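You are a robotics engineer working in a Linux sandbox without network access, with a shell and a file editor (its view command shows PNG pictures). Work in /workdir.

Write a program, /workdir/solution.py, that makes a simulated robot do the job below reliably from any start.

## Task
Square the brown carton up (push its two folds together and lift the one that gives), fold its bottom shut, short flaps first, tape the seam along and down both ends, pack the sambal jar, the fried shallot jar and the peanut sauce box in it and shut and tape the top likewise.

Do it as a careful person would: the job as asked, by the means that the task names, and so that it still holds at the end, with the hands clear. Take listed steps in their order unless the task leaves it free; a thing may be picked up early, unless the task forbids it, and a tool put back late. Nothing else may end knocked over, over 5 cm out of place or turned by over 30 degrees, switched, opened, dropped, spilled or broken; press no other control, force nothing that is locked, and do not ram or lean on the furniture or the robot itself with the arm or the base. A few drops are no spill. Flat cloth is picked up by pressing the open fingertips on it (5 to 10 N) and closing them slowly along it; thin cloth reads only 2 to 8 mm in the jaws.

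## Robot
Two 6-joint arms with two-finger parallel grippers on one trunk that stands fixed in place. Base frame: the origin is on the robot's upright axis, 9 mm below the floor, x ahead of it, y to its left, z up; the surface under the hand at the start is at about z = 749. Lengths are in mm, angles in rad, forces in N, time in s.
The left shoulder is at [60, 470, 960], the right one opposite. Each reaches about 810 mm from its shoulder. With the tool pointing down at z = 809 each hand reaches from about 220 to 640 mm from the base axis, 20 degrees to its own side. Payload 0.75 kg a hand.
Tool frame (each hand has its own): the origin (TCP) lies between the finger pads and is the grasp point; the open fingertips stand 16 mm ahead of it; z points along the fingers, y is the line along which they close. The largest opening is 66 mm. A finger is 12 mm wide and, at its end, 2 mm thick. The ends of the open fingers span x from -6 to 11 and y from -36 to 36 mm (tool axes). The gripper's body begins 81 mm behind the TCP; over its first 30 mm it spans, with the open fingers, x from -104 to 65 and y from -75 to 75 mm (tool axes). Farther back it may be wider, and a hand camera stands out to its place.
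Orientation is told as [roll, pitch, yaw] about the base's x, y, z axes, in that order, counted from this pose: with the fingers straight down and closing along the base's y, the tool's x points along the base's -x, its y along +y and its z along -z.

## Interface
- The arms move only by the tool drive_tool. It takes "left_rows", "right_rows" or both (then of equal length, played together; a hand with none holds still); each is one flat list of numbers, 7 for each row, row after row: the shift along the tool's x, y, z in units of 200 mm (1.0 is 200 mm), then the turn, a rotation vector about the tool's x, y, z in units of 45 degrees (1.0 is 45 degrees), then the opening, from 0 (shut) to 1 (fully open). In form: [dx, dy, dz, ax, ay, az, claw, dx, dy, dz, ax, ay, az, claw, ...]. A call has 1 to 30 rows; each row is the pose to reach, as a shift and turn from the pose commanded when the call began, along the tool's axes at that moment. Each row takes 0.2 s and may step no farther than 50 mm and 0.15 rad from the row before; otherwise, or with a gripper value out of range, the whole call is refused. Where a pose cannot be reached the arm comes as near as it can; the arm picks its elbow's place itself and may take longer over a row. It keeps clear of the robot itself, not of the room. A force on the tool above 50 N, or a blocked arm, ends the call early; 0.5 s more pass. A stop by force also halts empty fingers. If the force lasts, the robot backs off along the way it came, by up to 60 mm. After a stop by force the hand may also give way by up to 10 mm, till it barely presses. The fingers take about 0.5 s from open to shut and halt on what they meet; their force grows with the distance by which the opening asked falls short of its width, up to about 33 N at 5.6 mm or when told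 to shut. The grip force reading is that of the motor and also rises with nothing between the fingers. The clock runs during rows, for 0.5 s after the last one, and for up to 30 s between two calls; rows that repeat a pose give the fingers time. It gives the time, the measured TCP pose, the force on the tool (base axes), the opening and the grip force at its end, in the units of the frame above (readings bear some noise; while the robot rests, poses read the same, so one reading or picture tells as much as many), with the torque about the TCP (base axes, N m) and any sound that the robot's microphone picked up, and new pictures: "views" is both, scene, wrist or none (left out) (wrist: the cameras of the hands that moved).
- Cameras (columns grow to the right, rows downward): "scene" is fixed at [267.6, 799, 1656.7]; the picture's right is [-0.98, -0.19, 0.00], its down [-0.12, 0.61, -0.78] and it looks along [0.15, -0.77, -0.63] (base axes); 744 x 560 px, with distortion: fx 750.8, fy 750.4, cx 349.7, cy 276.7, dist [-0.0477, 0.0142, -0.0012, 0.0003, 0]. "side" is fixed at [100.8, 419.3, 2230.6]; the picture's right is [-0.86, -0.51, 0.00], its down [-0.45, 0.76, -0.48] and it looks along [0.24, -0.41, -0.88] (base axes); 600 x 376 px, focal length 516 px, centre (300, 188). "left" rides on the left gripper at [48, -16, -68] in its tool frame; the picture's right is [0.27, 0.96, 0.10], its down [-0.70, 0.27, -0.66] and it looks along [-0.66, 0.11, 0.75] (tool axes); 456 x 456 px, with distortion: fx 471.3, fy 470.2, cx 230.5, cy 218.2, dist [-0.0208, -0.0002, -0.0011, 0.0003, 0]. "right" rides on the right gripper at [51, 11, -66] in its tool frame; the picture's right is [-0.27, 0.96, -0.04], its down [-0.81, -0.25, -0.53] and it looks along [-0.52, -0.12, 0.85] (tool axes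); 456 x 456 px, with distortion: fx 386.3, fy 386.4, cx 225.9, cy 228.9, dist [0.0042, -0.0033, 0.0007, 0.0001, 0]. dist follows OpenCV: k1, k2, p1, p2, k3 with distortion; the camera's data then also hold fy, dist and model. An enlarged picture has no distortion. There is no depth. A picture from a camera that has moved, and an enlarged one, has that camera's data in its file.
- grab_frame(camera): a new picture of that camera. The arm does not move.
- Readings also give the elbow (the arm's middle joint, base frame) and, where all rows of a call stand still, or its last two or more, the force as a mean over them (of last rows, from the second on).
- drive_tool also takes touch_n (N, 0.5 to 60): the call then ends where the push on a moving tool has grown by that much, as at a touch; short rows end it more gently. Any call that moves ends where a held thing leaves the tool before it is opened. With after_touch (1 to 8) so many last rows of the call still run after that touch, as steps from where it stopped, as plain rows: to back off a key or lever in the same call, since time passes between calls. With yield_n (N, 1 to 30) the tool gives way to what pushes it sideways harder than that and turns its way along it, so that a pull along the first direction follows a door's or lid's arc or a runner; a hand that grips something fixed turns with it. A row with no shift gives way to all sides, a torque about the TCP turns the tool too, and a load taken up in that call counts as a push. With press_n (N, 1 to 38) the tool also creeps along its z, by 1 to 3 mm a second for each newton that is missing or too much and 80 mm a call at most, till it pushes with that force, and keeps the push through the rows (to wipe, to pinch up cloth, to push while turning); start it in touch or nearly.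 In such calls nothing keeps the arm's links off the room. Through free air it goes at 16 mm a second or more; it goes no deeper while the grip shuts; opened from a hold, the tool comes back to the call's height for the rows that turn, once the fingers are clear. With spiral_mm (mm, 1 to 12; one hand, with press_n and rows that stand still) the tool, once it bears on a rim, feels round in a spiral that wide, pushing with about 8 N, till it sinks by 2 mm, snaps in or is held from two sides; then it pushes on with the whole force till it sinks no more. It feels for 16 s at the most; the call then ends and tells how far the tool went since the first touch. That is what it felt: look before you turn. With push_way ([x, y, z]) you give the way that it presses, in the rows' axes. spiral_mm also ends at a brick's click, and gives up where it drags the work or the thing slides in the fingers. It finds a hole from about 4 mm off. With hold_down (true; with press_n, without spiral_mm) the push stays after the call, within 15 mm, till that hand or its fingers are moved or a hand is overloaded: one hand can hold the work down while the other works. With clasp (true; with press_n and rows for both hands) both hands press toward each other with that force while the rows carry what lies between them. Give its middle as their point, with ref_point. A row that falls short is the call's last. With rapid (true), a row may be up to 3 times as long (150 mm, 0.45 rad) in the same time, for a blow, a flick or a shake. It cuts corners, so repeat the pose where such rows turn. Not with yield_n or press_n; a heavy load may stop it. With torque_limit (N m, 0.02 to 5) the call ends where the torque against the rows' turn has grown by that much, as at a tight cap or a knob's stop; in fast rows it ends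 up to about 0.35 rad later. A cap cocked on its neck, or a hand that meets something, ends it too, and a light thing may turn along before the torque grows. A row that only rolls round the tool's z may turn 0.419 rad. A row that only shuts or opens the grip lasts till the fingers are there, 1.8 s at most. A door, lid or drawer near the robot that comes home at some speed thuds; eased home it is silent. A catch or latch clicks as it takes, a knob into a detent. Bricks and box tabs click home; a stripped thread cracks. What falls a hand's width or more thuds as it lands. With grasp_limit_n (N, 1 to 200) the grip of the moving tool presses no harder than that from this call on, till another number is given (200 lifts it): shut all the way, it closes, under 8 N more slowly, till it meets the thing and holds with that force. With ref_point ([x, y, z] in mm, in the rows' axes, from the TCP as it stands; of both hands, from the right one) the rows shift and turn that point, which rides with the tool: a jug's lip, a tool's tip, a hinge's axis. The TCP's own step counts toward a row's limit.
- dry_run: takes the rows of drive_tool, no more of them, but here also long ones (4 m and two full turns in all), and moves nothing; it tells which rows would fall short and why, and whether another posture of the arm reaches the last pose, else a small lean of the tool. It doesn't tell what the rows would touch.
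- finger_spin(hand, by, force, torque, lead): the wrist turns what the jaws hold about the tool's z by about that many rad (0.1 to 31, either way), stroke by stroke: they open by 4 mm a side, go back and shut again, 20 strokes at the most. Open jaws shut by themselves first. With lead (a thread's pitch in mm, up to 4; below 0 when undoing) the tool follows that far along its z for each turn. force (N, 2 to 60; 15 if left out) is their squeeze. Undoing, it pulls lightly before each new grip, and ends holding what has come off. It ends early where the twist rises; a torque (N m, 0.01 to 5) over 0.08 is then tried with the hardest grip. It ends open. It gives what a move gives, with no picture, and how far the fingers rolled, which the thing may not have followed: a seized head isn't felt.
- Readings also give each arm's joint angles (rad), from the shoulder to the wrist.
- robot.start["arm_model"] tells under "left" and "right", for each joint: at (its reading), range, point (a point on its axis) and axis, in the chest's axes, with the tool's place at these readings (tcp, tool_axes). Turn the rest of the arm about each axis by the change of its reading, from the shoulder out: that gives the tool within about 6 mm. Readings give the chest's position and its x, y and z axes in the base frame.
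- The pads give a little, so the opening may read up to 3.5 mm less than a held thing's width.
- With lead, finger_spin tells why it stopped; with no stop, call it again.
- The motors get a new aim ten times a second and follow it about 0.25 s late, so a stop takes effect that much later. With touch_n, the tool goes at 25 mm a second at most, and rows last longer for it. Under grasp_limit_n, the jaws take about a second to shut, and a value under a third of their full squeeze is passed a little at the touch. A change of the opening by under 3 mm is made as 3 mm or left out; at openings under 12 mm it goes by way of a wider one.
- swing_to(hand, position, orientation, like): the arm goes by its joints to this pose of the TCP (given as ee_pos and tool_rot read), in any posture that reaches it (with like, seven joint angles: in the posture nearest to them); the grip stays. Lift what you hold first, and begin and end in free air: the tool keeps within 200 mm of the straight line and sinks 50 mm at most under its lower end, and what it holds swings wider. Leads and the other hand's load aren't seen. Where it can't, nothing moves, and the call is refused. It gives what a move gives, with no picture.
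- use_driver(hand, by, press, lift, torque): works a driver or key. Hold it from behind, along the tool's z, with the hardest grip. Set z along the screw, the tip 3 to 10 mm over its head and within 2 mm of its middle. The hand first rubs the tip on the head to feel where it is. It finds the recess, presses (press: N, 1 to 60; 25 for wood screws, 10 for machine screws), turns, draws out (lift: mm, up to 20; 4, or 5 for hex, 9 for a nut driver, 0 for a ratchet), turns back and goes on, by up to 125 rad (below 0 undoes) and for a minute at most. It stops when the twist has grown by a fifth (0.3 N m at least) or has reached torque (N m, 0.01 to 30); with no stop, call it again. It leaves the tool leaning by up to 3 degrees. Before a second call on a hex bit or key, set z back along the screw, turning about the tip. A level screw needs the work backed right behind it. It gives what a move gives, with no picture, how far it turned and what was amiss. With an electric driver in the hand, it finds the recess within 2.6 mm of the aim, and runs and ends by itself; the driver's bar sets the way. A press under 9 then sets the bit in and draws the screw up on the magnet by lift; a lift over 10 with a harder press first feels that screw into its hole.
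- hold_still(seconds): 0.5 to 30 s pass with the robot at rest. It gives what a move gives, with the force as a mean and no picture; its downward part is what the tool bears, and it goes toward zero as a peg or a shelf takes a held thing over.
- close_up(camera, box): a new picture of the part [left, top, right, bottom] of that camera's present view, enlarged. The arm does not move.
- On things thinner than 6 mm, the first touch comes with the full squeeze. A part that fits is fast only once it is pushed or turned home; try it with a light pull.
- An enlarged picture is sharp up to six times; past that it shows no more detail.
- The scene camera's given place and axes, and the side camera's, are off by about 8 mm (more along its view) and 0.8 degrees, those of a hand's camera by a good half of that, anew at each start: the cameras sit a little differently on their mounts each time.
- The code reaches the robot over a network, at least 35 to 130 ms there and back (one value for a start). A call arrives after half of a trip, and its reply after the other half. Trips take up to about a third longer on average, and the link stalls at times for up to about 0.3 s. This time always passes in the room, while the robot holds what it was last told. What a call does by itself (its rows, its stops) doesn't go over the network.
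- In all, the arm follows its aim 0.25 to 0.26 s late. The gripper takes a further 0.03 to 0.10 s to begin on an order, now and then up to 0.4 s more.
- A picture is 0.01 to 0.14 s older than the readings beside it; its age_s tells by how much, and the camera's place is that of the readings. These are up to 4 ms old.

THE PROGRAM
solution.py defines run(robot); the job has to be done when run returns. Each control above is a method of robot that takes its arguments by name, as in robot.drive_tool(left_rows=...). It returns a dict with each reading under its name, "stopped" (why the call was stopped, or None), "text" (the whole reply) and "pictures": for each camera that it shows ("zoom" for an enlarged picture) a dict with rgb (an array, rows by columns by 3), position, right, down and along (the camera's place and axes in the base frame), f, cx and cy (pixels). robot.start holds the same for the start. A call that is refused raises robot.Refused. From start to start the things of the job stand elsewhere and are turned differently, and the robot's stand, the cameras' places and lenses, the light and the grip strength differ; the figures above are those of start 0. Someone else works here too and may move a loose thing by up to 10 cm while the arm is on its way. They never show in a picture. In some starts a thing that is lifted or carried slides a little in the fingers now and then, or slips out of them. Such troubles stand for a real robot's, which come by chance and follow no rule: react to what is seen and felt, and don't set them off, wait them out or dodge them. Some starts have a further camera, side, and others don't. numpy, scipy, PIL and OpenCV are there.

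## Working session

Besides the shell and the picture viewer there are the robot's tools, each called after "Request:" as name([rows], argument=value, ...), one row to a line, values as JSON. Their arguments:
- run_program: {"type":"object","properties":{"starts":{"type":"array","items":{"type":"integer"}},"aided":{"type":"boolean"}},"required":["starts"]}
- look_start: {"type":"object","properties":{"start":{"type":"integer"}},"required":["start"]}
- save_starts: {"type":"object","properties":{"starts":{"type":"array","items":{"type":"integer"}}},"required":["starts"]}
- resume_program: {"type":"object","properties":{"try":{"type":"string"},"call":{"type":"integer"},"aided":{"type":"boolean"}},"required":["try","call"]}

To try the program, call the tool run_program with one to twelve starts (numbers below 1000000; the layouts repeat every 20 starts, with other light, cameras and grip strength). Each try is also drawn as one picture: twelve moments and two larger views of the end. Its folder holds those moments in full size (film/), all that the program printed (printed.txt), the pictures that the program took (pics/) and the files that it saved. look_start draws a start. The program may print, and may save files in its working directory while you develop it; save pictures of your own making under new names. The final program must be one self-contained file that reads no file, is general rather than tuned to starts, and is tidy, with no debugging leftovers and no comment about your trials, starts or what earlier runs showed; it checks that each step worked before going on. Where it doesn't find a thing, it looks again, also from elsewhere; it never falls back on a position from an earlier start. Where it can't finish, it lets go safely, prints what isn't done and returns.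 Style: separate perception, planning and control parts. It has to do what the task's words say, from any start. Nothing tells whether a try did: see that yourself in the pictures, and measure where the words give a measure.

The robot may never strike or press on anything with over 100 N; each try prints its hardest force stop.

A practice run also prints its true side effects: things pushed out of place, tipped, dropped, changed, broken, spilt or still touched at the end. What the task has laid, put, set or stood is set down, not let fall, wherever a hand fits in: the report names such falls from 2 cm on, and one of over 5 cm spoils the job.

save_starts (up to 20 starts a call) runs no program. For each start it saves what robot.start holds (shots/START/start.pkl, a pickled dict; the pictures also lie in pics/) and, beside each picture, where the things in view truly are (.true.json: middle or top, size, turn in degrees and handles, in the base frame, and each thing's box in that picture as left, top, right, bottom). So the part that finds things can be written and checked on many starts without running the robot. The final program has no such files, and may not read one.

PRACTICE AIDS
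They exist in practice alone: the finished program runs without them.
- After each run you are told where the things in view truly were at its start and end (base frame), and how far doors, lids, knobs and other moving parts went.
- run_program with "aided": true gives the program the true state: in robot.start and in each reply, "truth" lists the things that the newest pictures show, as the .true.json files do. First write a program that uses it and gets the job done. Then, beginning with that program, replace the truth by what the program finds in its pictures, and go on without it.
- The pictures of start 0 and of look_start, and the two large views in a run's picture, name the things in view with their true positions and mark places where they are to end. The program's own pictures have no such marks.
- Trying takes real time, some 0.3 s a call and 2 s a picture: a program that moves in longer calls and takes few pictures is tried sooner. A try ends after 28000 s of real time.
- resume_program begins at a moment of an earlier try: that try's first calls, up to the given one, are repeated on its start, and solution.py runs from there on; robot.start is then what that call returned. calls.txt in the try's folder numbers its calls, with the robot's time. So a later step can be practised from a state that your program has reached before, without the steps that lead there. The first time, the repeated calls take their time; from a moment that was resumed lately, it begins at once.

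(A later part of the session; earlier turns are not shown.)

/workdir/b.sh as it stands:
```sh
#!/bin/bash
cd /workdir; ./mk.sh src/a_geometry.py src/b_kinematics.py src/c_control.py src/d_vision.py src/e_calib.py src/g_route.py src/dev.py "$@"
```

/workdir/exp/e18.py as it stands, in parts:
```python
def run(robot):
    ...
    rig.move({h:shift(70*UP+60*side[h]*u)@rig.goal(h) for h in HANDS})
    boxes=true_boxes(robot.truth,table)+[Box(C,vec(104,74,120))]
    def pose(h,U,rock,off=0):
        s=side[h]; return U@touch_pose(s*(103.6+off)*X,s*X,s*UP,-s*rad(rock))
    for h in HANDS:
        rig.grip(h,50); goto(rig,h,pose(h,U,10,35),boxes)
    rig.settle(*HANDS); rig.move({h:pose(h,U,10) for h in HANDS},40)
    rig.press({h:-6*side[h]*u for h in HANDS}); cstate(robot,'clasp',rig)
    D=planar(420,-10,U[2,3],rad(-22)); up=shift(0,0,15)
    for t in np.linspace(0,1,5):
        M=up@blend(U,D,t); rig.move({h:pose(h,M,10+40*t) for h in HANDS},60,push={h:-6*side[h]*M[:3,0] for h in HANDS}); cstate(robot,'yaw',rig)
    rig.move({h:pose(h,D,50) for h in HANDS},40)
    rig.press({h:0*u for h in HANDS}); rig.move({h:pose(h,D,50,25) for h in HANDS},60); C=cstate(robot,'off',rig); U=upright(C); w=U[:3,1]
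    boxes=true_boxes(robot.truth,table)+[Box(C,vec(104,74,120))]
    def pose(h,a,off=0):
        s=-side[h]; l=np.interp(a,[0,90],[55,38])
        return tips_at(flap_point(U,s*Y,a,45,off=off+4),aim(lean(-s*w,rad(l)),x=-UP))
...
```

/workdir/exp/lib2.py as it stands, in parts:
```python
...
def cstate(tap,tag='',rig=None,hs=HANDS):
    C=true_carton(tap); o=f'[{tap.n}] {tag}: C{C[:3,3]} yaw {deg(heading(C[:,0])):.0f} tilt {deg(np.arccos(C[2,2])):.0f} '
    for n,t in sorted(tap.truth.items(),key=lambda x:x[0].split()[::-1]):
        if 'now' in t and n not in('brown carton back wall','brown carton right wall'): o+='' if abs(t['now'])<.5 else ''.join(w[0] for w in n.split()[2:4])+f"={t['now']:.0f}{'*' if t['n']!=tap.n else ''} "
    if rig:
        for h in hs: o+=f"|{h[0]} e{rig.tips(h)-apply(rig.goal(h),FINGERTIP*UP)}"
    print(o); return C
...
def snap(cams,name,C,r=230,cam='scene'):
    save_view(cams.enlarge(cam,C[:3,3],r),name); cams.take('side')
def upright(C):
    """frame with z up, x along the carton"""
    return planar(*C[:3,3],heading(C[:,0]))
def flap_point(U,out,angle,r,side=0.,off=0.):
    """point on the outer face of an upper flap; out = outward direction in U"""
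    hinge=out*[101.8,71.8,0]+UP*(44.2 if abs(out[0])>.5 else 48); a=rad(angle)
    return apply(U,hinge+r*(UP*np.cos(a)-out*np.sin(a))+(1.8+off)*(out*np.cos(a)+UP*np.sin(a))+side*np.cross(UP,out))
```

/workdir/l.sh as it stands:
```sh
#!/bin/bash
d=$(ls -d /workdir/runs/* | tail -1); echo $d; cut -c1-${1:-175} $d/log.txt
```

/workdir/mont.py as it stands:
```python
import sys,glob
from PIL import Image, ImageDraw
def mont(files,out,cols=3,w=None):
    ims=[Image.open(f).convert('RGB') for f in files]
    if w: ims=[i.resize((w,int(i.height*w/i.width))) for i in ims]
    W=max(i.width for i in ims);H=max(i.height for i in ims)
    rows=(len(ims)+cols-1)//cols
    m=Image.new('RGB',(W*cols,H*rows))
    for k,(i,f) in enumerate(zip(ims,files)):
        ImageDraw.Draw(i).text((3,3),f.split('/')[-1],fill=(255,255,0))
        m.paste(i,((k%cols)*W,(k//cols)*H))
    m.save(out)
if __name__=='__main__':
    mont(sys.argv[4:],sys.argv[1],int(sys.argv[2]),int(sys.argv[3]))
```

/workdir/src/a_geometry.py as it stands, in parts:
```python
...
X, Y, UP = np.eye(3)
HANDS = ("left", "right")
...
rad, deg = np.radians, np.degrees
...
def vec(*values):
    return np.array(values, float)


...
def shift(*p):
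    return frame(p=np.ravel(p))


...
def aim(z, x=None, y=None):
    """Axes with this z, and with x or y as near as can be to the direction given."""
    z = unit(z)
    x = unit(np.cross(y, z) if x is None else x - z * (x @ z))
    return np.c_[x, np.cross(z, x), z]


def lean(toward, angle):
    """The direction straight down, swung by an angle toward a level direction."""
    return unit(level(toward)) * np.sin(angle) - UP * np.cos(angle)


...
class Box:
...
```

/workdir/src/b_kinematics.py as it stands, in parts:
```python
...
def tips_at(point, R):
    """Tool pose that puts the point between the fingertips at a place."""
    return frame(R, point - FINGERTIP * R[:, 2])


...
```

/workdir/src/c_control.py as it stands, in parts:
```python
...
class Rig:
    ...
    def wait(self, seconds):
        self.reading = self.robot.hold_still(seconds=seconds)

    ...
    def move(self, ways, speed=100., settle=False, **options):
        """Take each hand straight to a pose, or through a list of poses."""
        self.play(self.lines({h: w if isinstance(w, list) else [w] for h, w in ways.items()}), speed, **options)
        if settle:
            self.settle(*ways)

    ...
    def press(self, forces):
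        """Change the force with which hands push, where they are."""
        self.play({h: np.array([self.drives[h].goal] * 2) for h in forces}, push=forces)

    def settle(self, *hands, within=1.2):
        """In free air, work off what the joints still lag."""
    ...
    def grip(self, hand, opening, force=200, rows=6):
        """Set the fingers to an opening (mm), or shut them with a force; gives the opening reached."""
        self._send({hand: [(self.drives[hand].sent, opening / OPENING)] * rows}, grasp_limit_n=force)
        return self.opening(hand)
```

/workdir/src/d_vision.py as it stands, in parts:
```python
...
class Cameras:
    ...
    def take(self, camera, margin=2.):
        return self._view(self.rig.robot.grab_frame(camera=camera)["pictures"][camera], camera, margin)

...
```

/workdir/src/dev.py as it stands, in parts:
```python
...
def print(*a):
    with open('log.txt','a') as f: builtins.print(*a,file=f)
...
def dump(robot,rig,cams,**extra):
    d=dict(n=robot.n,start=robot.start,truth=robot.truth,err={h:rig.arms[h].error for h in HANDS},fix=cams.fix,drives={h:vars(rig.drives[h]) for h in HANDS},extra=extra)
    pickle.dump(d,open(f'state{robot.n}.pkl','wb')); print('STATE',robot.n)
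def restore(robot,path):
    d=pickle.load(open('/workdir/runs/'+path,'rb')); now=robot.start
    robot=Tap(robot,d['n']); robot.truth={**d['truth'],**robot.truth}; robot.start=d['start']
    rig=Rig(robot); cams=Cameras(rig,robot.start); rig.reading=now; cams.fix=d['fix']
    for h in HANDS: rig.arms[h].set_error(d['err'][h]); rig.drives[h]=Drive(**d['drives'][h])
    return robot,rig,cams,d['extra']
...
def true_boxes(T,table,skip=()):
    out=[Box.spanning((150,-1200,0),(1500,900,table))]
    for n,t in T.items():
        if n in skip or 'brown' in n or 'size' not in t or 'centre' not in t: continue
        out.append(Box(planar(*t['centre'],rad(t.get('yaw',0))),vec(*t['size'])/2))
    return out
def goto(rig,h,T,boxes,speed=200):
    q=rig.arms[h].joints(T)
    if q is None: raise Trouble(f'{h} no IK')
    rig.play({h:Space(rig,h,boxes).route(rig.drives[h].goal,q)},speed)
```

Request:
resume_program(try="025_start11", call=140, aided=true)

```text
start 11: the program crashed; ended at 381 s after 17 calls; force stops 0; side effects: carton right is still touched; carton left is still touched; picture: runs/026_start11/film.png
truly, at the start (base frame, mm): brown carton middle [401.0, -71.0, 749.0], turned -68.0 degrees; sambal jar middle [391.0, 219.0, 785.0], turned -80.0 degrees; brown carton inside top [362.0, -87.0, 821.0], turned -68.0 degrees; fried shallot jar middle [372.0, 146.0, 785.0], turned -81.0 degrees; peanut sauce box middle [507.0, 186.0, 768.0], turned 49.0 degrees; brown carton left bottom flap middle [316.0, -73.0, 756.0], turned to 0.0 degrees (shut 90.0, open 0.0); brown carton front bottom flap middle [324.0, -102.0, 749.0], turned to 0.0 degrees (shut 90.0, open 0.0); brown carton left top flap middle [464.0, -13.0, 756.0], turned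 to 0.0 degrees (shut 90.0, open 0.0); brown carton left wall middle [390.0, -43.0, 756.0], turned to 2.0 degrees (shut 90.0, open 0.0); brown carton back bottom flap middle [376.0, -232.0, 758.0], turned to 0.0 degrees (shut 90.0, open 0.0); brown carton front top flap middle [479.0, -40.0, 749.0], turned to 0.0 degrees (shut 90.0, open 0.0); brown carton back wall middle [453.0, -201.0, 758.0], turned to 178.0 degrees (shut 90.0, open 0.0); brown carton back top flap middle [531.0, -170.0, 758.0], turned to 0.0 degrees (shut 90.0, open 0.0)
truly, at the end (base frame, mm): brown carton middle [389.0, -67.0, 867.0], turned -23.0 degrees; sambal jar middle [386.0, 420.0, 785.0], turned -80.0 degrees; brown carton inside top [417.0, -1.0, 909.0], turned -23.0 degrees; fried shallot jar middle [310.0, 422.0, 785.0], turned -81.0 degrees; peanut sauce box middle [470.0, 403.0, 768.0], turned 0.0 degrees; brown carton left wall middle [327.0, 38.0, 867.0], turned to 87.2 degrees (shut 90.0, open 0.0); brown carton right wall middle [514.0, -42.0, 867.0], turned to 87.2 degrees (shut 90.0, open 0.0); brown carton left bottom flap middle [358.0, 22.0, 918.0], turned to 78.0 degrees (shut 90.0, open 0.0); brown carton right bottom flap middle [482.0, -27.0, 917.0], turned to 79.3 degrees (shut 90.0, open 0.0); brown carton left top flap middle [327.0, 38.0, 787.0], turned to -0.0 degrees (shut 90.0, open 0.0); brown carton right top flap middle [514.0, -43.0, 787.0], turned to 0.0 degrees (shut 90.0, open 0.0); brown carton back wall middle [451.0, 62.0, 867.0], turned to 92.8 degrees (shut 90.0, open 0.0); brown carton front bottom flap middle [389.0, -67.0, 950.0], turned to 0.2 degrees (shut 90.0, open 0.0); brown carton back bottom flap middle [451.0, 62.0, 950.0], turned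 to 0.0 degrees (shut 90.0, open 0.0); brown carton back top flap middle [451.0, 62.0, 783.0], turned to 0.8 degrees (shut 90.0, open 0.0); brown carton front top flap middle [389.0, -66.0, 783.0], turned to 1.4 degrees (shut 90.0, open 0.0)
truly, parts that move: brown carton left bottom flap turns from 90 (shut) to 0 (open) degrees: 0 at the start, 0 to 129.7 on the way, 78 at the end; brown carton front bottom flap turns from 90 (shut) to 0 (open) degrees: 0 at the start, 0 to 0.3 on the way, 0.2 at the end; brown carton left top flap turns from 90 (shut) to 0 (open) degrees: 0 at the start, 0 to 0 on the way, -0 at the end; brown carton left wall turns from 90 (shut) to 0 (open) degrees: 2 at the start, 2 to 90.6 on the way, 87.2 at the end; brown carton back bottom flap turns from 90 (shut) to 0 (open) degrees: 0 at the start, 0 to 0 on the way, 0 at the end; brown carton front top flap turns from 90 (shut) to 0 (open) degrees: 0 at the start, -0.4 to 2.1 on the way, 1.4 at the end; brown carton back wall turns from 90 (shut) to 0 (open) degrees: 178 at the start, 89.4 to 178 on the way, 92.8 at the end; brown carton back top flap turns from 90 (shut) to 0 (open) degrees: 0 at the start, 0 to 3 on the way, 0.8 at the end
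Traceback (most recent call last):
  File "solution.py", line 1140, in run
    rig.move({h:pose(h,D,50) for h in HANDS},40)
    ~~~~~~~~^^^^^^^^^^^^^^^^^^^^^^^^^^^^^^^^^^^^
  File "solution.py", line 465, in move
    self.play(self.lines({h: w if isinstance(w, list) else [w] for h, w in ways.items()}), speed, **options)
              ~~~~~~~~~~^^^^^^^^^^^^^^^^^^^^^^^^^^^^^^^^^^^^^^^^^^^^^^^^^^^^^^^^^^^^^^^^^
  File "solution.py", line 457, in lines
    raise Trouble(f"a way of the {hand} hand is out of its reach")
<run_path>.Trouble: a way of the right hand is out of its reach
```

```bash
cd /workdir && ./l.sh; python3 mont.py tmp/m.png 2 600 runs/026*/a0.png runs/026*/a1.png
```

```text
/workdir/runs/026_start11
[141] start: C[413.5   9.  866.7] yaw -83 tilt 180 lb=78 rb=79 bt=1 ft=1 lw=88 
[152] clasp: C[414.5  10.3 866.7] yaw -84 tilt 180 lb=78 rb=79 bt=1 ft=1 lw=87 |l e[ 0.7 -0.5 -0. ]|r e[ 2.6  0.4 -0.3]
[153] yaw: C[410.5  10.8 879.7] yaw -85 tilt 180 lb=78 rb=79 bt=1 ft=1 lw=87 |l e[-1.2  0.2 -1.8]|r e[-3.4  1.3 -2.2]
[154] yaw: C[413.    7.5 880. ] yaw -70 tilt 180 lb=78 rb=79 bt=1 ft=1 lw=87 |l e[ 0.5  1.4 -1. ]|r e[-2.8  1.8 -2.2]
[155] yaw: C[415.   3. 880.] yaw -53 tilt 180 lb=78 rb=79 bt=1 ft=1 lw=87 |l e[ 0.4  1.2 -1. ]|r e[-1.2  1.8 -1.7]
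[156] yaw: C[416.   -1.4 880.5] yaw -38 tilt 180 lb=78 rb=79 bt=1 ft=1 lw=87 |l e[ 0.3  2.3 -0.3]|r e[-2.4  0.8 -1.2]
[157] yaw: C[420.2  -2.4 866.7] yaw -24 tilt 180 lb=78 rb=79 bt=1 ft=1 lw=87 |l e[ 1.   2.6 -0. ]|r e[-1.1  0.1  0.8]Traceback (most recent call last):
  File "/workdir/mont.py", line 14, in <module>
    mont(sys.argv[4:],sys.argv[1],int(sys.argv[2]),int(sys.argv[3]))
    ~~~~^^^^^^^^^^^^^^^^^^^^^^^^^^^^^^^^^^^^^^^^^^^^^^^^^^^^^^^^^^^^
  File "/workdir/mont.py", line 4, in mont
    ims=[Image.open(f).convert('RGB') for f in files]
         ~~~~~~~~~~^^^
    fp = builtins.open(filename, "rb")
FileNotFoundError: [Errno 2] No such file or directory: 'runs/026*/a0.png'
```

```bash
cd /workdir && sed -i 's/planar(420,-10/planar(410,-40/; s/-6\*side/-9*side/g' exp/e18.py && ./b.sh exp/lib1.py exp/lib2.py exp/e18.py
```

```text
(no output)
```

Request:
resume_program(try="025_start11", call=140, aided=true)

```text
start 11: the program crashed; ended at 382 s after 16 calls; force stops 0; side effects: carton right is still touched; carton left is still touched; picture: runs/027_start11/film.png
truly, at the start (base frame, mm): brown carton middle [401.0, -71.0, 749.0], turned -68.0 degrees; sambal jar middle [391.0, 219.0, 785.0], turned -80.0 degrees; brown carton inside top [362.0, -87.0, 821.0], turned -68.0 degrees; fried shallot jar middle [372.0, 146.0, 785.0], turned -81.0 degrees; peanut sauce box middle [507.0, 186.0, 768.0], turned 49.0 degrees; brown carton left bottom flap middle [316.0, -73.0, 756.0], turned to 0.0 degrees (shut 90.0, open 0.0); brown carton front bottom flap middle [324.0, -102.0, 749.0], turned to 0.0 degrees (shut 90.0, open 0.0); brown carton left top flap middle [464.0, -13.0, 756.0], turned to 0.0 degrees (shut 90.0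, open 0.0); brown carton left wall middle [390.0, -43.0, 756.0], turned to 2.0 degrees (shut 90.0, open 0.0); brown carton back bottom flap middle [376.0, -232.0, 758.0], turned to 0.0 degrees (shut 90.0, open 0.0); brown carton front top flap middle [479.0, -40.0, 749.0], turned to 0.0 degrees (shut 90.0, open 0.0); brown carton back wall middle [453.0, -201.0, 758.0], turned to 178.0 degrees (shut 90.0, open 0.0); brown carton back top flap middle [531.0, -170.0, 758.0], turned to 0.0 degrees (shut 90.0, open 0.0)
truly, at the end (base frame, mm): brown carton middle [381.0, -96.0, 867.0], turned -23.0 degrees; sambal jar middle [386.0, 420.0, 785.0], turned -80.0 degrees; brown carton inside top [408.0, -30.0, 909.0], turned -23.0 degrees; fried shallot jar middle [310.0, 422.0, 785.0], turned -81.0 degrees; peanut sauce box middle [470.0, 403.0, 768.0], turned 0.0 degrees; brown carton left wall middle [317.0, 8.0, 867.0], turned to 87.2 degrees (shut 90.0, open 0.0); brown carton right wall middle [505.0, -71.0, 867.0], turned to 87.2 degrees (shut 90.0, open 0.0); brown carton left bottom flap middle [349.0, -7.0, 918.0], turned to 78.0 degrees (shut 90.0, open 0.0); brown carton right bottom flap middle [474.0, -56.0, 917.0], turned to 79.3 degrees (shut 90.0, open 0.0); brown carton left top flap middle [317.0, 8.0, 787.0], turned to -0.0 degrees (shut 90.0, open 0.0); brown carton right top flap middle [505.0, -71.0, 787.0], turned to 0.0 degrees (shut 90.0, open 0.0); brown carton back wall middle [442.0, 34.0, 867.0], turned to 92.8 degrees (shut 90.0, open 0.0); brown carton front bottom flap middle [381.0, -96.0, 950.0], turned to 0.1 degrees (shut 90.0, open 0.0); brown carton front top flap middle [381.0, -96.0, 783.0], turned to 1.1 degrees (shut 90.0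, open 0.0); brown carton back bottom flap middle [442.0, 34.0, 950.0], turned to -0.0 degrees (shut 90.0, open 0.0); brown carton back top flap middle [442.0, 33.0, 783.0], turned to 1.5 degrees (shut 90.0, open 0.0)
truly, parts that move: brown carton left bottom flap turns from 90 (shut) to 0 (open) degrees: 0 at the start, 0 to 78 on the way, 78 at the end; brown carton front bottom flap turns from 90 (shut) to 0 (open) degrees: 0 at the start, 0 to 0.2 on the way, 0.1 at the end; brown carton left top flap turns from 90 (shut) to 0 (open) degrees: 0 at the start, 0 to 0 on the way, -0 at the end; brown carton left wall turns from 90 (shut) to 0 (open) degrees: 2 at the start, 2 to 88.5 on the way, 87.2 at the end; brown carton back bottom flap turns from 90 (shut) to 0 (open) degrees: 0 at the start, 0 to 0 on the way, -0 at the end; brown carton front top flap turns from 90 (shut) to 0 (open) degrees: 0 at the start, 0 to 1.4 on the way, 1.1 at the end; brown carton back wall turns from 90 (shut) to 0 (open) degrees: 178 at the start, 91.5 to 178 on the way, 92.8 at the end; brown carton back top flap turns from 90 (shut) to 0 (open) degrees: 0 at the start, 0 to 2.3 on the way, 1.5 at the end
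Traceback (most recent call last):
  File "solution.py", line 1141, in run
    rig.press({h:0*u for h in HANDS}); rig.move({h:pose(h,D,50,25) for h in HANDS},60); C=cstate(robot,'off',rig); U=upright(C); w=U[:3,1]
                                       ~~~~~~~~^^^^^^^^^^^^^^^^^^^^^^^^^^^^^^^^^^^^^^^
  File "solution.py", line 465, in move
    self.play(self.lines({h: w if isinstance(w, list) else [w] for h, w in ways.items()}), speed, **options)
              ~~~~~~~~~~^^^^^^^^^^^^^^^^^^^^^^^^^^^^^^^^^^^^^^^^^^^^^^^^^^^^^^^^^^^^^^^^^
  File "solution.py", line 457, in lines
    raise Trouble(f"a way of the {hand} hand is out of its reach")
<run_path>.Trouble: a way of the right hand is out of its reach
```

```bash
cd /workdir && ./l.sh; python3 mont.py tmp/m.png 2 600 runs/027*/a0.png runs/027*/a1.png
```

```text
/workdir/runs/027_start11
[141] start: C[413.5   9.  866.7] yaw -83 tilt 180 lb=78 rb=79 bt=1 ft=1 lw=88 
[149] clasp: C[413.5  10.8 866.7] yaw -84 tilt 180 lb=78 rb=79 bt=1 ft=1 lw=87 |l e[ 0.1 -0.3  0.3]|r e[ 2.   1.3 -0.6]
[150] yaw: C[410.5  11.3 880.1] yaw -85 tilt 180 lb=78 rb=79 bt=1 ft=1 lw=87 |l e[-0.9  0.5 -0.6]|r e[-3.3  1.9 -2.4]
[151] yaw: C[411.6   3.  880.2] yaw -71 tilt 180 lb=78 rb=79 bt=1 ft=1 lw=87 |l e[ 4.6  5.2 -0.2]|r e[-4.6  4.1 -2.2]
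[152] yaw: C[409.4 -11.2 881. ] yaw -55 tilt 180 lb=78 rb=79 bt=1 ft=1 lw=87 |l e[ 1.   2.7 -0.2]|r e[-3.3  1.6 -1. ]
[153] yaw: C[408.5 -24.  880.7] yaw -38 tilt 180 lb=78 rb=79 bt=1 ft=1 lw=87 |l e[ 0.5  2.5 -0.2]|r e[-2.4  1.1 -1. ]
[154] yaw: C[412.  -32.5 868.2] yaw -25 tilt 179 lb=78 rb=79 bt=1 ft=1 lw=87 |l e[ 3.8  3.8 -2. ]|r e[ 0.5 -0.3  1.2]Traceback (most recent call last):
  File "/workdir/mont.py", line 14, in <module>
    mont(sys.argv[4:],sys.argv[1],int(sys.argv[2]),int(sys.argv[3]))
    ~~~~^^^^^^^^^^^^^^^^^^^^^^^^^^^^^^^^^^^^^^^^^^^^^^^^^^^^^^^^^^^^
  File "/workdir/mont.py", line 4, in mont
    ims=[Image.open(f).convert('RGB') for f in files]
         ~~~~~~~~~~^^^
    fp = builtins.open(filename, "rb")
FileNotFoundError: [Errno 2] No such file or directory: 'runs/027*/a0.png'
```

```bash
cd /workdir && sed -i 's/rig.move({h:pose(h,D,50,25) for h in HANDS},60)/rig.move({h:rig.goal(h)@shift(0,0,-40) for h in HANDS},60)/' exp/e18.py && ./b.sh exp/lib1.py exp/lib2.py exp/e18.py
```

```text
(no output)
```

Request:
resume_program(try="025_start11", call=140, aided=true)

```text
start 11: the program crashed; ended at 402 s after 24 calls; force stops 0; side effects: carton is still touched; carton back bottom is still touched; carton front bottom is still touched; picture: runs/028_start11/film.png
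truly, at the start (base frame, mm): brown carton middle [401.0, -71.0, 749.0], turned -68.0 degrees; sambal jar middle [391.0, 219.0, 785.0], turned -80.0 degrees; brown carton inside top [362.0, -87.0, 821.0], turned -68.0 degrees; fried shallot jar middle [372.0, 146.0, 785.0], turned -81.0 degrees; peanut sauce box middle [507.0, 186.0, 768.0], turned 49.0 degrees; brown carton left bottom flap middle [316.0, -73.0, 756.0], turned to 0.0 degrees (shut 90.0, open 0.0); brown carton front bottom flap middle [324.0, -102.0, 749.0], turned to 0.0 degrees (shut 90.0, open 0.0); brown carton left top flap middle [464.0, -13.0, 756.0], turned to 0.0 degrees (shut 90.0, open 0.0); brown carton left wall middle [390.0, -43.0, 756.0], turned to 2.0 degrees (shut 90.0, open 0.0); brown carton back bottom flap middle [376.0, -232.0, 758.0], turned to 0.0 degrees (shut 90.0, open 0.0); brown carton front top flap middle [479.0, -40.0, 749.0], turned to 0.0 degrees (shut 90.0, open 0.0); brown carton back wall middle [453.0, -201.0, 758.0], turned to 178.0 degrees (shut 90.0, open 0.0); brown carton back top flap middle [531.0, -170.0, 758.0], turned to 0.0 degrees (shut 90.0, open 0.0)
truly, at the end (base frame, mm): brown carton middle [396.0, -69.0, 867.0], turned -25.0 degrees; sambal jar middle [386.0, 420.0, 785.0], turned -80.0 degrees; brown carton inside top [426.0, -4.0, 909.0], turned -25.0 degrees; fried shallot jar middle [310.0, 422.0, 785.0], turned -81.0 degrees; peanut sauce box middle [470.0, 403.0, 768.0], turned 0.0 degrees; brown carton front bottom flap middle [397.0, -68.0, 950.0], turned to 2.5 degrees (shut 90.0, open 0.0); brown carton back bottom flap middle [456.0, 60.0, 950.0], turned to 2.8 degrees (shut 90.0, open 0.0); brown carton back wall middle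 [456.0, 61.0, 867.0], turned to 90.3 degrees (shut 90.0, open 0.0); brown carton right bottom flap middle [487.0, -32.0, 918.0], turned to 79.1 degrees (shut 90.0, open 0.0); brown carton left bottom flap middle [365.0, 24.0, 918.0], turned to 78.0 degrees (shut 90.0, open 0.0); brown carton right wall middle [519.0, -46.0, 867.0], turned to 89.7 degrees (shut 90.0, open 0.0); brown carton front top flap middle [395.0, -71.0, 783.0], turned to -3.5 degrees (shut 90.0, open 0.0); brown carton back top flap middle [456.0, 61.0, 783.0], turned to 0.2 degrees (shut 90.0, open 0.0); brown carton left wall middle [334.0, 39.0, 867.0], turned to 89.7 degrees (shut 90.0, open 0.0); brown carton right top flap middle [519.0, -46.0, 787.0], turned to 0.0 degrees (shut 90.0, open 0.0); brown carton left top flap middle [334.0, 39.0, 787.0], turned to -0.0 degrees (shut 90.0, open 0.0)
truly, parts that move: brown carton left bottom flap turns from 90 (shut) to 0 (open) degrees: 0 at the start, 0 to 78 on the way, 78 at the end; brown carton front bottom flap turns from 90 (shut) to 0 (open) degrees: 0 at the start, 0 to 2.5 on the way, 2.5 at the end; brown carton left top flap turns from 90 (shut) to 0 (open) degrees: 0 at the start, 0 to 0 on the way, -0 at the end; brown carton left wall turns from 90 (shut) to 0 (open) degrees: 2 at the start, 2 to 89.7 on the way, 89.7 at the end; brown carton back bottom flap turns from 90 (shut) to 0 (open) degrees: 0 at the start, 0 to 2.8 on the way, 2.8 at the end; brown carton front top flap turns from 90 (shut) to 0 (open) degrees: 0 at the start, -3.5 to 1.4 on the way, -3.5 at the end; brown carton back wall turns from 90 (shut) to 0 (open) degrees: 178 at the start, 90.3 to 178 on the way, 90.3 at the end; brown carton back top flap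 turns from 90 (shut) to 0 (open) degrees: 0 at the start, 0 to 2.5 on the way, 0.2 at the end
Traceback (most recent call last):
  File "solution.py", line 1150, in run
    rig.move({h:[pose(h,a) for a in np.linspace(a0,top,10)] for h in HANDS},50,push={h:-3*UP for h in HANDS}); cstate(robot,f'at {top} {hold}',rig)
    ~~~~~~~~^^^^^^^^^^^^^^^^^^^^^^^^^^^^^^^^^^^^^^^^^^^^^^^^^^^^^^^^^^^^^^^^^^^^^^^^^^^^^^^^^^^^^^^^^^^^^^^^^
  File "solution.py", line 465, in move
    self.play(self.lines({h: w if isinstance(w, list) else [w] for h, w in ways.items()}), speed, **options)
    ~~~~~~~~~^^^^^^^^^^^^^^^^^^^^^^^^^^^^^^^^^^^^^^^^^^^^^^^^^^^^^^^^^^^^^^^^^^^^^^^^^^^^^^^^^^^^^^^^^^^^^^^
  File "solution.py", line 448, in play
    self._send(rows, **options)
    ~~~~~~~~~~^^^^^^^^^^^^^^^^^
  File "solution.py", line 410, in _send
    raise Stopped(self.reading["stopped"] or short[0])
<run_path>.Stopped: stopped in row 17 (left hand): the arm was blocked (hand on something outside); the commanded pose is now the measured one
```

```bash
cd /workdir && ./l.sh | tail -12; python3 mont.py tmp/m.png 2 600 runs/028*/a0.png runs/028*/a1.png 2>/dev/null
```

```text
/workdir/runs/028_start11
[141] start: C[413.5   9.  866.7] yaw -83 tilt 180 lb=78 rb=79 bt=1 ft=1 lw=88 
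[152] clasp: C[413.5  10.5 866.7] yaw -84 tilt 180 lb=78 rb=79 bt=1 ft=1 lw=87 |l e[-0.2 -0.3 -0.5]|r e[ 1.8  1.1 -1. ]
[153] yaw: C[410.3  10.7 878.7] yaw -85 tilt 180 lb=78 rb=79 bt=1 ft=1 lw=87 |l e[-1.3  0.1 -3.4]|r e[-3.3  1.2 -4.1]
[154] yaw: C[411.2   2.4 880.2] yaw -71 tilt 180 lb=78 rb=79 bt=1 ft=1 lw=87 |l e[ 3.6  4.4 -1.4]|r e[-4.6  3.7 -2.5]
[155] yaw: C[410.  -11.  880.9] yaw -53 tilt 180 lb=78 rb=79 bt=1 ft=1 lw=87 |l e[ 0.5  2.4 -0.9]|r e[-1.8  3.1 -1.6]
[156] yaw: C[407.7 -23.4 881.2] yaw -38 tilt 180 lb=78 rb=79 bt=1 ft=1 lw=87 |l e[-0.6  2.5 -0.1]|r e[-2.5  2.3 -1.3]
[157] yaw: C[411.6 -32.3 868.2] yaw -25 tilt 179 lb=78 rb=79 bt=1 ft=1 lw=87 |l e[ 3.3  4.  -1. ]|r e[-0.1 -0.7  1. ]
[160] off: C[410.8 -32.4 866.7] yaw -23 tilt 180 lb=78 rb=79 bt=2 lw=87 |l e[-0.5  0.2  0.2]|r e[ 1.  -0.4 -0.3]
STATE 163
  !! 164 ['stopped in row 17 (left hand): the arm was blocked (hand on something outside); the commanded pose is now the measured one']
```

```bash
cd /workdir && ls runs/028*/film; python3 -c "
from PIL import Image
im=Image.open('runs/028_start11/film.png'); print(im.size)"
```

```text
00_347s.png
01_347s.png
02_365s.png
03_365s.png
04_365s.png
05_365s.png
06_385s.png
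07_385s.png
08_385s.png
09_385s.png
10_402s.png
11_402s.png
(1280, 1000)
```

View /workdir/runs/028_start11/film.png

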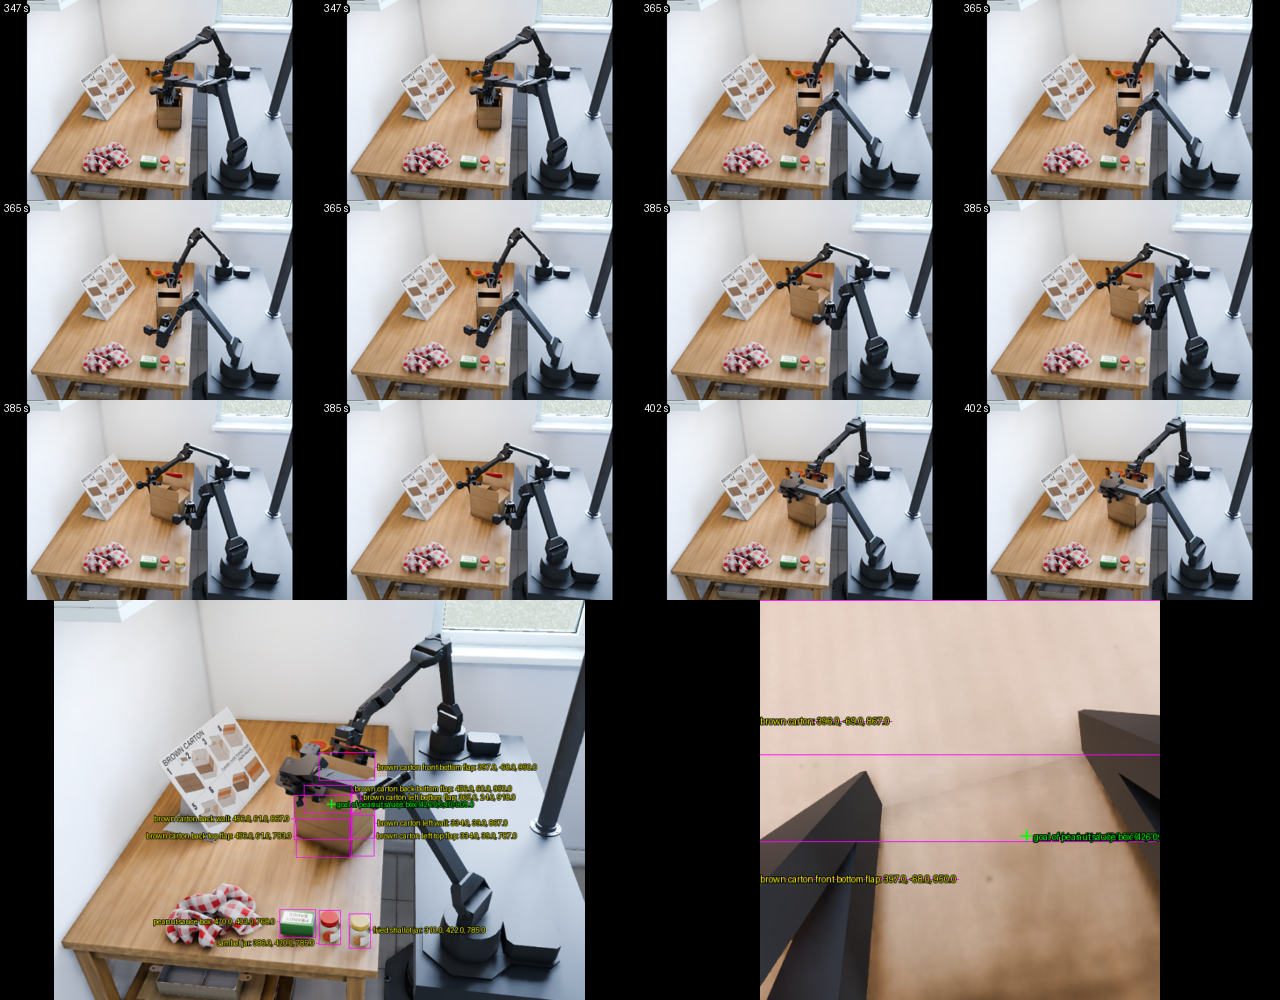

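```bash
cd /workdir && cat > exp/e19.py <<'EOF'
def run(robot):
    robot,rig,cams,x=restore(robot,'028_start11/state163.pkl'); table=x['blank'][2,3]; cams.take('side')
    C=cstate(robot,'start'); U=upright(C); u=U[:3,0]; w=U[:3,1]
    side={'left':-1,'right':1}
    def pose(h,a,off=0):
        s=-side[h]; l=np.interp(a,[0,90],[55,38])
        return tips_at(flap_point(U,s*Y,a,56,off=off+4),aim(lean(-s*w,rad(l)),x=-UP))
    def force(h,a,f):
        s=-side[h]; return -f*(s*w*np.cos(rad(a))+UP*np.sin(rad(a)))
    for a,f in ((0,0),(2,2),(4,4),(6,6),(10,8),(15,8),(20,8),(30,6)):
        rig.move({h:pose(h,a) for h in HANDS},50,push={h:force(h,a,f) for h in HANDS}); cstate(robot,f'at {a} {f}',rig)
        if a==15: snap(cams,'a0',shift(0,0,50)@C,120,'side')
EOF
./b.sh exp/lib1.py exp/lib2.py exp/e19.py
```

```text
(no output)
```

Request:
resume_program(try="028_start11", call=163, aided=true)

```text
start 11: the program ran to its end; ended at 409 s after 11 calls; force stops 0; side effects: carton back bottom is still touched; carton front bottom is still touched; picture: runs/029_start11/film.png
truly, at the start (base frame, mm): brown carton middle [401.0, -71.0, 749.0], turned -68.0 degrees; sambal jar middle [391.0, 219.0, 785.0], turned -80.0 degrees; brown carton inside top [362.0, -87.0, 821.0], turned -68.0 degrees; fried shallot jar middle [372.0, 146.0, 785.0], turned -81.0 degrees; peanut sauce box middle [507.0, 186.0, 768.0], turned 49.0 degrees; brown carton left bottom flap middle [316.0, -73.0, 756.0], turned to 0.0 degrees (shut 90.0, open 0.0); brown carton front bottom flap middle [324.0, -102.0, 749.0], turned to 0.0 degrees (shut 90.0, open 0.0); brown carton left top flap middle [464.0, -13.0, 756.0], turned to 0.0 degrees (shut 90.0,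 open 0.0); brown carton left wall middle [390.0, -43.0, 756.0], turned to 2.0 degrees (shut 90.0, open 0.0); brown carton back bottom flap middle [376.0, -232.0, 758.0], turned to 0.0 degrees (shut 90.0, open 0.0); brown carton front top flap middle [479.0, -40.0, 749.0], turned to 0.0 degrees (shut 90.0, open 0.0); brown carton back wall middle [453.0, -201.0, 758.0], turned to 178.0 degrees (shut 90.0, open 0.0); brown carton back top flap middle [531.0, -170.0, 758.0], turned to 0.0 degrees (shut 90.0, open 0.0)
truly, at the end (base frame, mm): brown carton middle [383.0, -93.0, 867.0], turned -23.0 degrees; sambal jar middle [386.0, 420.0, 785.0], turned -80.0 degrees; brown carton inside top [411.0, -27.0, 908.0], turned -23.0 degrees; fried shallot jar middle [310.0, 422.0, 785.0], turned -81.0 degrees; peanut sauce box middle [470.0, 403.0, 768.0], turned 0.0 degrees; brown carton front bottom flap middle [387.0, -83.0, 949.0], turned to 16.7 degrees (shut 90.0, open 0.0); brown carton back bottom flap middle [436.0, 30.0, 948.0], turned to 16.6 degrees (shut 90.0, open 0.0); brown carton right bottom flap middle [473.0, -53.0, 917.0], turned to 79.4 degrees (shut 90.0, open 0.0); brown carton back wall middle [440.0, 39.0, 866.0], turned to 90.1 degrees (shut 90.0, open 0.0); brown carton left bottom flap middle [350.0, 0.0, 917.0], turned to 79.1 degrees (shut 90.0, open 0.0); brown carton right wall middle [505.0, -67.0, 866.0], turned to 89.9 degrees (shut 90.0, open 0.0); brown carton left wall middle [318.0, 14.0, 866.0], turned to 89.9 degrees (shut 90.0, open 0.0); brown carton front top flap middle [382.0, -93.0, 783.0], turned to -0.8 degrees (shut 90.0, open 0.0); brown carton back top flap middle [438.0, 34.0, 783.0], turned to 8.5 degrees (shut 90.0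, open 0.0); brown carton right top flap middle [505.0, -68.0, 786.0], turned to 0.0 degrees (shut 90.0, open 0.0); brown carton left top flap middle [318.0, 14.0, 786.0], turned to -0.0 degrees (shut 90.0, open 0.0)
truly, parts that move: brown carton left bottom flap turns from 90 (shut) to 0 (open) degrees: 0 at the start, 0 to 79.1 on the way, 79.1 at the end; brown carton front bottom flap turns from 90 (shut) to 0 (open) degrees: 0 at the start, 0 to 16.7 on the way, 16.7 at the end; brown carton left top flap turns from 90 (shut) to 0 (open) degrees: 0 at the start, 0 to 0 on the way, -0 at the end; brown carton left wall turns from 90 (shut) to 0 (open) degrees: 2 at the start, 2 to 89.9 on the way, 89.9 at the end; brown carton back bottom flap turns from 90 (shut) to 0 (open) degrees: 0 at the start, 0 to 16.6 on the way, 16.6 at the end; brown carton front top flap turns from 90 (shut) to 0 (open) degrees: 0 at the start, -0.8 to 2.8 on the way, -0.8 at the end; brown carton back wall turns from 90 (shut) to 0 (open) degrees: 178 at the start, 90.1 to 178 on the way, 90.1 at the end; brown carton back top flap turns from 90 (shut) to 0 (open) degrees: 0 at the start, 0 to 8.5 on the way, 8.5 at the end
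```

```bash
cd /workdir && ./l.sh | tail -12
```

```text
/workdir/runs/029_start11
[164] start: C[410.8 -32.4 866.7] yaw -23 tilt 180 lb=78 rb=79 bt=2 lw=87 
[165] at 0 0: C[410.8 -32.4 866.7] yaw -23 tilt 180 lb=78 rb=79 bt=2 lw=87 |l e[-0.6 -0.6 -1.5]|r e[ 0.3 -0.3 -0.7]
[166] at 2 2: C[410.7 -33.8 866.8] yaw -25 tilt 180 bb=2 fb=1 lb=78 rb=79 bt=1 lw=88 |l e[-3.  -3.9 -0.2]|r e[-0.6  0.2 -0.3]
[167] at 4 4: C[409.7 -34.3 867.2] yaw -24 tilt 179 bb=6 fb=5 lb=78 rb=79 bt=1 lw=88 |l e[-6.2 -6.4 -0.3]|r e[-1.   0.7 -0.6]
[168] at 6 6: C[408.6 -34.7 867.2] yaw -24 tilt 179 bb=11 fb=9 lb=78 rb=80 bt=1 ft=1 lw=89 |l e[-9.9 -8.5 -0.5]|r e[-1.8  1.6 -1.3]
[169] at 10 8: C[407.  -35.8 866.7] yaw -24 tilt 180 bb=16 fb=13 lb=78 rb=80 bt=1 ft=3 lw=90 |l e[-11.3 -10.2  -0.9]|r e[-1.8  1.6 -0.7]
[170] at 15 8: C[408.  -34.  866.7] yaw -24 tilt 180 bb=16 fb=14 lb=78 rb=79 bt=3 ft=1 lw=90 |l e[-5.7 -5.8 -0.1]|r e[-0.1 -1.  -1.6]
[173] at 20 8: C[409.  -32.  866.6] yaw -24 tilt 180 bb=16 fb=16 lb=78 rb=79 bt=4 lw=90 |l e[ 1.3  0.2 -1.8]|r e[ 0.5 -2.9 -2.2]
[174] at 30 6: C[411.5 -26.8 866.3] yaw -23 tilt 180 bb=16 fb=17 lb=79 rb=79 bt=8 ft=-1 lw=90 |l e[12.5 12.2 -1.2]|r e[ 3.1 -7.9 -3.7]
```

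```bash
cd /workdir && cat > exp/e20.py <<'EOF'
def run(robot):
    robot,rig,cams,x=restore(robot,'024_start11/state117.pkl'); table=x['blank'][2,3]; cams.take('side')
    C=cstate(robot,'start'); U=upright(C); u=U[:3,0]
    boxes=true_boxes(robot.truth,table)+[Box(C,vec(104,74,120))]
    side={'left':-1,'right':1}
    def pose(h,a,off=0):
        s=side[h]; l=np.interp(a,[0,60,110],[40,30,14])
        return tips_at(flap_point(U,s*X,a,48,off=off+2),aim(lean(-s*u,rad(l)),x=-X))
    def force(h,a,f): return -f*(side[h]*u*np.cos(rad(a))+UP*np.sin(rad(a)))
    for h in HANDS:
        rig.grip(h,0); goto(rig,h,pose(h,0,25),boxes)
    rig.settle(*HANDS); a0=0; rig.move({h:pose(h,0) for h in HANDS},50)
    top={'left':138,'right':112}
    for hold in (10,20,30,60,120):
        for t in (.33,.66,1):
            A={h:a0+(top[h]-a0)*t for h in HANDS}
            rig.move({h:[pose(h,a) for a in np.linspace(A[h]-(top[h]-a0)/3,A[h],4)[1:]] for h in HANDS},50,push={h:force(h,A[h],2.5) for h in HANDS})
        cstate(robot,f'at {hold}',rig)
        for _ in range(max(1,hold//30)): rig.wait(min(hold,30))
        cstate(robot,f'  held')
        a0=60
        rig.move({h:[pose(h,a) for a in np.linspace(top[h],a0,7)] for h in HANDS},60,push={h:0*u for h in HANDS}); cstate(robot,f'   off')
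        dump(robot,rig,cams,**x)
EOF
./b.sh exp/lib1.py exp/lib2.py exp/e20.py
```

```text
(no output)
```

Request:
resume_program(try="024_start11", call=117, aided=true)

```text
start 11: the program ran to its end; ended at 563 s after 35 calls; force stops 0; side effects: none; picture: runs/030_start11/film.png
truly, at the start (base frame, mm): brown carton middle [401.0, -71.0, 749.0], turned -68.0 degrees; sambal jar middle [391.0, 219.0, 785.0], turned -80.0 degrees; brown carton inside top [362.0, -87.0, 821.0], turned -68.0 degrees; fried shallot jar middle [372.0, 146.0, 785.0], turned -81.0 degrees; peanut sauce box middle [507.0, 186.0, 768.0], turned 49.0 degrees; brown carton left bottom flap middle [316.0, -73.0, 756.0], turned to 0.0 degrees (shut 90.0, open 0.0); brown carton front bottom flap middle [324.0, -102.0, 749.0], turned to 0.0 degrees (shut 90.0, open 0.0); brown carton left top flap middle [464.0, -13.0, 756.0], turned to 0.0 degrees (shut 90.0, open 0.0); brown carton left wall middle [390.0, -43.0, 756.0], turned to 2.0 degrees (shut 90.0, open 0.0); brown carton back bottom flap middle [376.0, -232.0, 758.0], turned to 0.0 degrees (shut 90.0, open 0.0); brown carton front top flap middle [479.0, -40.0, 749.0], turned to 0.0 degrees (shut 90.0, open 0.0); brown carton back wall middle [453.0, -201.0, 758.0], turned to 178.0 degrees (shut 90.0, open 0.0); brown carton back top flap middle [531.0, -170.0, 758.0], turned to 0.0 degrees (shut 90.0, open 0.0)
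truly, at the end (base frame, mm): brown carton middle [344.0, 6.0, 867.0], turned -82.0 degrees; sambal jar middle [386.0, 420.0, 785.0], turned -80.0 degrees; brown carton inside top [415.0, 16.0, 909.0], turned -82.0 degrees; fried shallot jar middle [310.0, 422.0, 785.0], turned -81.0 degrees; peanut sauce box middle [470.0, 403.0, 768.0], turned 0.0 degrees; brown carton right bottom flap middle [426.0, -56.0, 925.0], turned to 66.5 degrees (shut 90.0, open 0.0); brown carton left bottom flap middle [405.0, 78.0, 915.0], turned to 84.0 degrees (shut 90.0, open 0.0); brown carton right wall middle [429.0, -88.0, 867.0], turned to 87.2 degrees (shut 90.0, open 0.0); brown carton front bottom flap middle [344.0, 6.0, 950.0], turned to 0.2 degrees (shut 90.0, open 0.0); brown carton left wall middle [401.0, 113.0, 867.0], turned to 87.2 degrees (shut 90.0, open 0.0); brown carton back bottom flap middle [487.0, 19.0, 950.0], turned to 0.0 degrees (shut 90.0, open 0.0); brown carton back wall middle [487.0, 19.0, 867.0], turned to 92.8 degrees (shut 90.0, open 0.0); brown carton right top flap middle [429.0, -88.0, 787.0], turned to 0.0 degrees (shut 90.0, open 0.0); brown carton left top flap middle [401.0, 113.0, 787.0], turned to -0.0 degrees (shut 90.0, open 0.0); brown carton front top flap middle [344.0, 6.0, 783.0], turned to 0.1 degrees (shut 90.0, open 0.0); brown carton back top flap middle [486.0, 19.0, 783.0], turned to 1.4 degrees (shut 90.0, open 0.0)
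truly, parts that move: brown carton left bottom flap turns from 90 (shut) to 0 (open) degrees: 0 at the start, 0 to 135.4 on the way, 84 at the end; brown carton front bottom flap turns from 90 (shut) to 0 (open) degrees: 0 at the start, 0 to 0.3 on the way, 0.2 at the end; brown carton left top flap turns from 90 (shut) to 0 (open) degrees: 0 at the start, 0 to 0 on the way, -0 at the end; brown carton left wall turns from 90 (shut) to 0 (open) degrees: 2 at the start, 2 to 90.6 on the way, 87.2 at the end; brown carton back bottom flap turns from 90 (shut) to 0 (open) degrees: 0 at the start, 0 to 0 on the way, 0 at the end; brown carton front top flap turns from 90 (shut) to 0 (open) degrees: 0 at the start, -0.4 to 1.3 on the way, 0.1 at the end; brown carton back wall turns from 90 (shut) to 0 (open) degrees: 178 at the start, 89.4 to 178 on the way, 92.8 at the end; brown carton back top flap turns from 90 (shut) to 0 (open) degrees: 0 at the start, 0 to 1.7 on the way, 1.4 at the end
solution.py:1107: RuntimeWarning: invalid value encountered in arccos
  C=true_carton(tap); o=f'[{tap.n}] {tag}: C{C[:3,3]} yaw {deg(heading(C[:,0])):.0f} tilt {deg(np.arccos(C[2,2])):.0f} '
```

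```bash
cd /workdir && ./l.sh | tail -22
```

```text
/workdir/runs/030_start11
[118] start: C[413.    6.3 866.7] yaw -82 tilt 180 lw=91 
[126] at 10: C[413.1   7.  866.7] yaw -82 tilt 180 lb=134 rb=109 ft=1 lw=90 |l e[3.8 1.3 4.5]|r e[ 4.1 -3.1  2.3]
[127]   held: C[413.    7.  866.7] yaw -82 tilt 180 lb=134 rb=110 ft=1 lw=90 
[128]    off: C[412.5   8.  866.7] yaw -82 tilt 180 lb=81 rb=65 ft=1 lw=90 
STATE 128
[131] at 20: C[413.    8.8 866.7] yaw -82 tilt 180 lb=135 rb=110 bt=0 ft=1 lw=90 |l e[ 0.1 -0.2  1.2]|r e[ 0.4 -0.2  1.1]
[132]   held: C[413.    9.  866.7] yaw -82 tilt 180 lb=135 rb=110 bt=1 ft=1 lw=89 
[133]    off: C[413.    9.  866.7] yaw -82 tilt 180 lb=82 rb=66 bt=1 ft=1 lw=89 
STATE 133
[136] at 30: C[413.8  10.5 866.7] yaw -82 tilt nan lb=134 rb=110 bt=1 ft=1 lw=88 |l e[ 0.9 -0.   0.8]|r e[0.3 0.2 1.4]
[137]   held: C[413.8  10.5 866.7] yaw -82 tilt nan lb=134 rb=110 bt=1 ft=1 lw=88 
[138]    off: C[413.8  11.  866.7] yaw -83 tilt 180 lb=82 rb=66 bt=1 ft=1 lw=88 
STATE 138
[141] at 60: C[414.5  11.8 866.7] yaw -83 tilt 180 lb=132 rb=111 bt=1 lw=87 |l e[0.4 0.1 1. ]|r e[-0.5  0.8  1. ]
[143]   held: C[414.5  11.8 866.7] yaw -83 tilt 180 lb=132 rb=111 bt=1 lw=87 
[144]    off: C[414.5  11.8 866.7] yaw -83 tilt 180 lb=82 rb=66 bt=1 lw=87 
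STATE 144
[147] at 120: C[415.5  12.3 866.7] yaw -83 tilt nan lb=132 rb=108 bt=2 lw=87 |l e[0.6 0.4 1.5]|r e[-0.7  0.8  3.3]
[151]   held: C[415.6  12.8 866.7] yaw -83 tilt 180 lb=132 rb=111 bt=2 lw=87 
[152]    off: C[415.2  12.5 866.7] yaw -83 tilt 180 lb=84 rb=66 bt=1 lw=87 
STATE 152
```

```bash
cd /workdir && sed -i 's/np.arccos(C\[2,2\])/np.arccos(np.clip(C[2,2],-1,1))/' exp/lib2.py && cat > exp/e21.py <<'EOF'
def run(robot):
    robot,rig,cams,x=restore(robot,'030_start11/state152.pkl'); table=x['blank'][2,3]; cams.take('side')
    C=cstate(robot,'start'); U=upright(C); u=U[:3,0]
    side={'left':-1,'right':1}
    def pose(h,a,off=0,r=48,l=None):
        s=side[h]; l=l or np.interp(a,[0,60,110],[40,30,14])
        return tips_at(flap_point(U,s*X,a,r,off=off+2),aim(lean(-s*u,rad(l)),x=-X))
    def force(h,a,f): return -f*(side[h]*u*np.cos(rad(a))+UP*np.sin(rad(a)))
    rig.move({h:[pose(h,70,15,0,20),pose(h,90,0,2,20)] for h in HANDS},50); rig.press({h:-15*UP for h in HANDS}); cstate(robot,'crease',rig); rig.wait(10)
    rig.move({h:[pose(h,70,15,0,20),pose(h,60)] for h in HANDS},50,push={h:0*u for h in HANDS}); cstate(robot,'off')
    for f in (6,12):
        rig.move({h:[pose(h,a) for a in np.linspace(60,136,8)] for h in HANDS},50,push={h:force(h,110,2.5) for h in HANDS})
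        rig.press({h:force(h,120,f) for h in HANDS}); cstate(robot,f'at {f}',rig); rig.wait(15)
        rig.press({h:force(h,120,2) for h in HANDS})
        rig.move({h:[pose(h,a) for a in np.linspace(136,60,7)] for h in HANDS},60,push={h:0*u for h in HANDS}); cstate(robot,f'   off')
        dump(robot,rig,cams,**x)
EOF
./b.sh exp/lib1.py exp/lib2.py exp/e21.py
```

```text
(no output)
```

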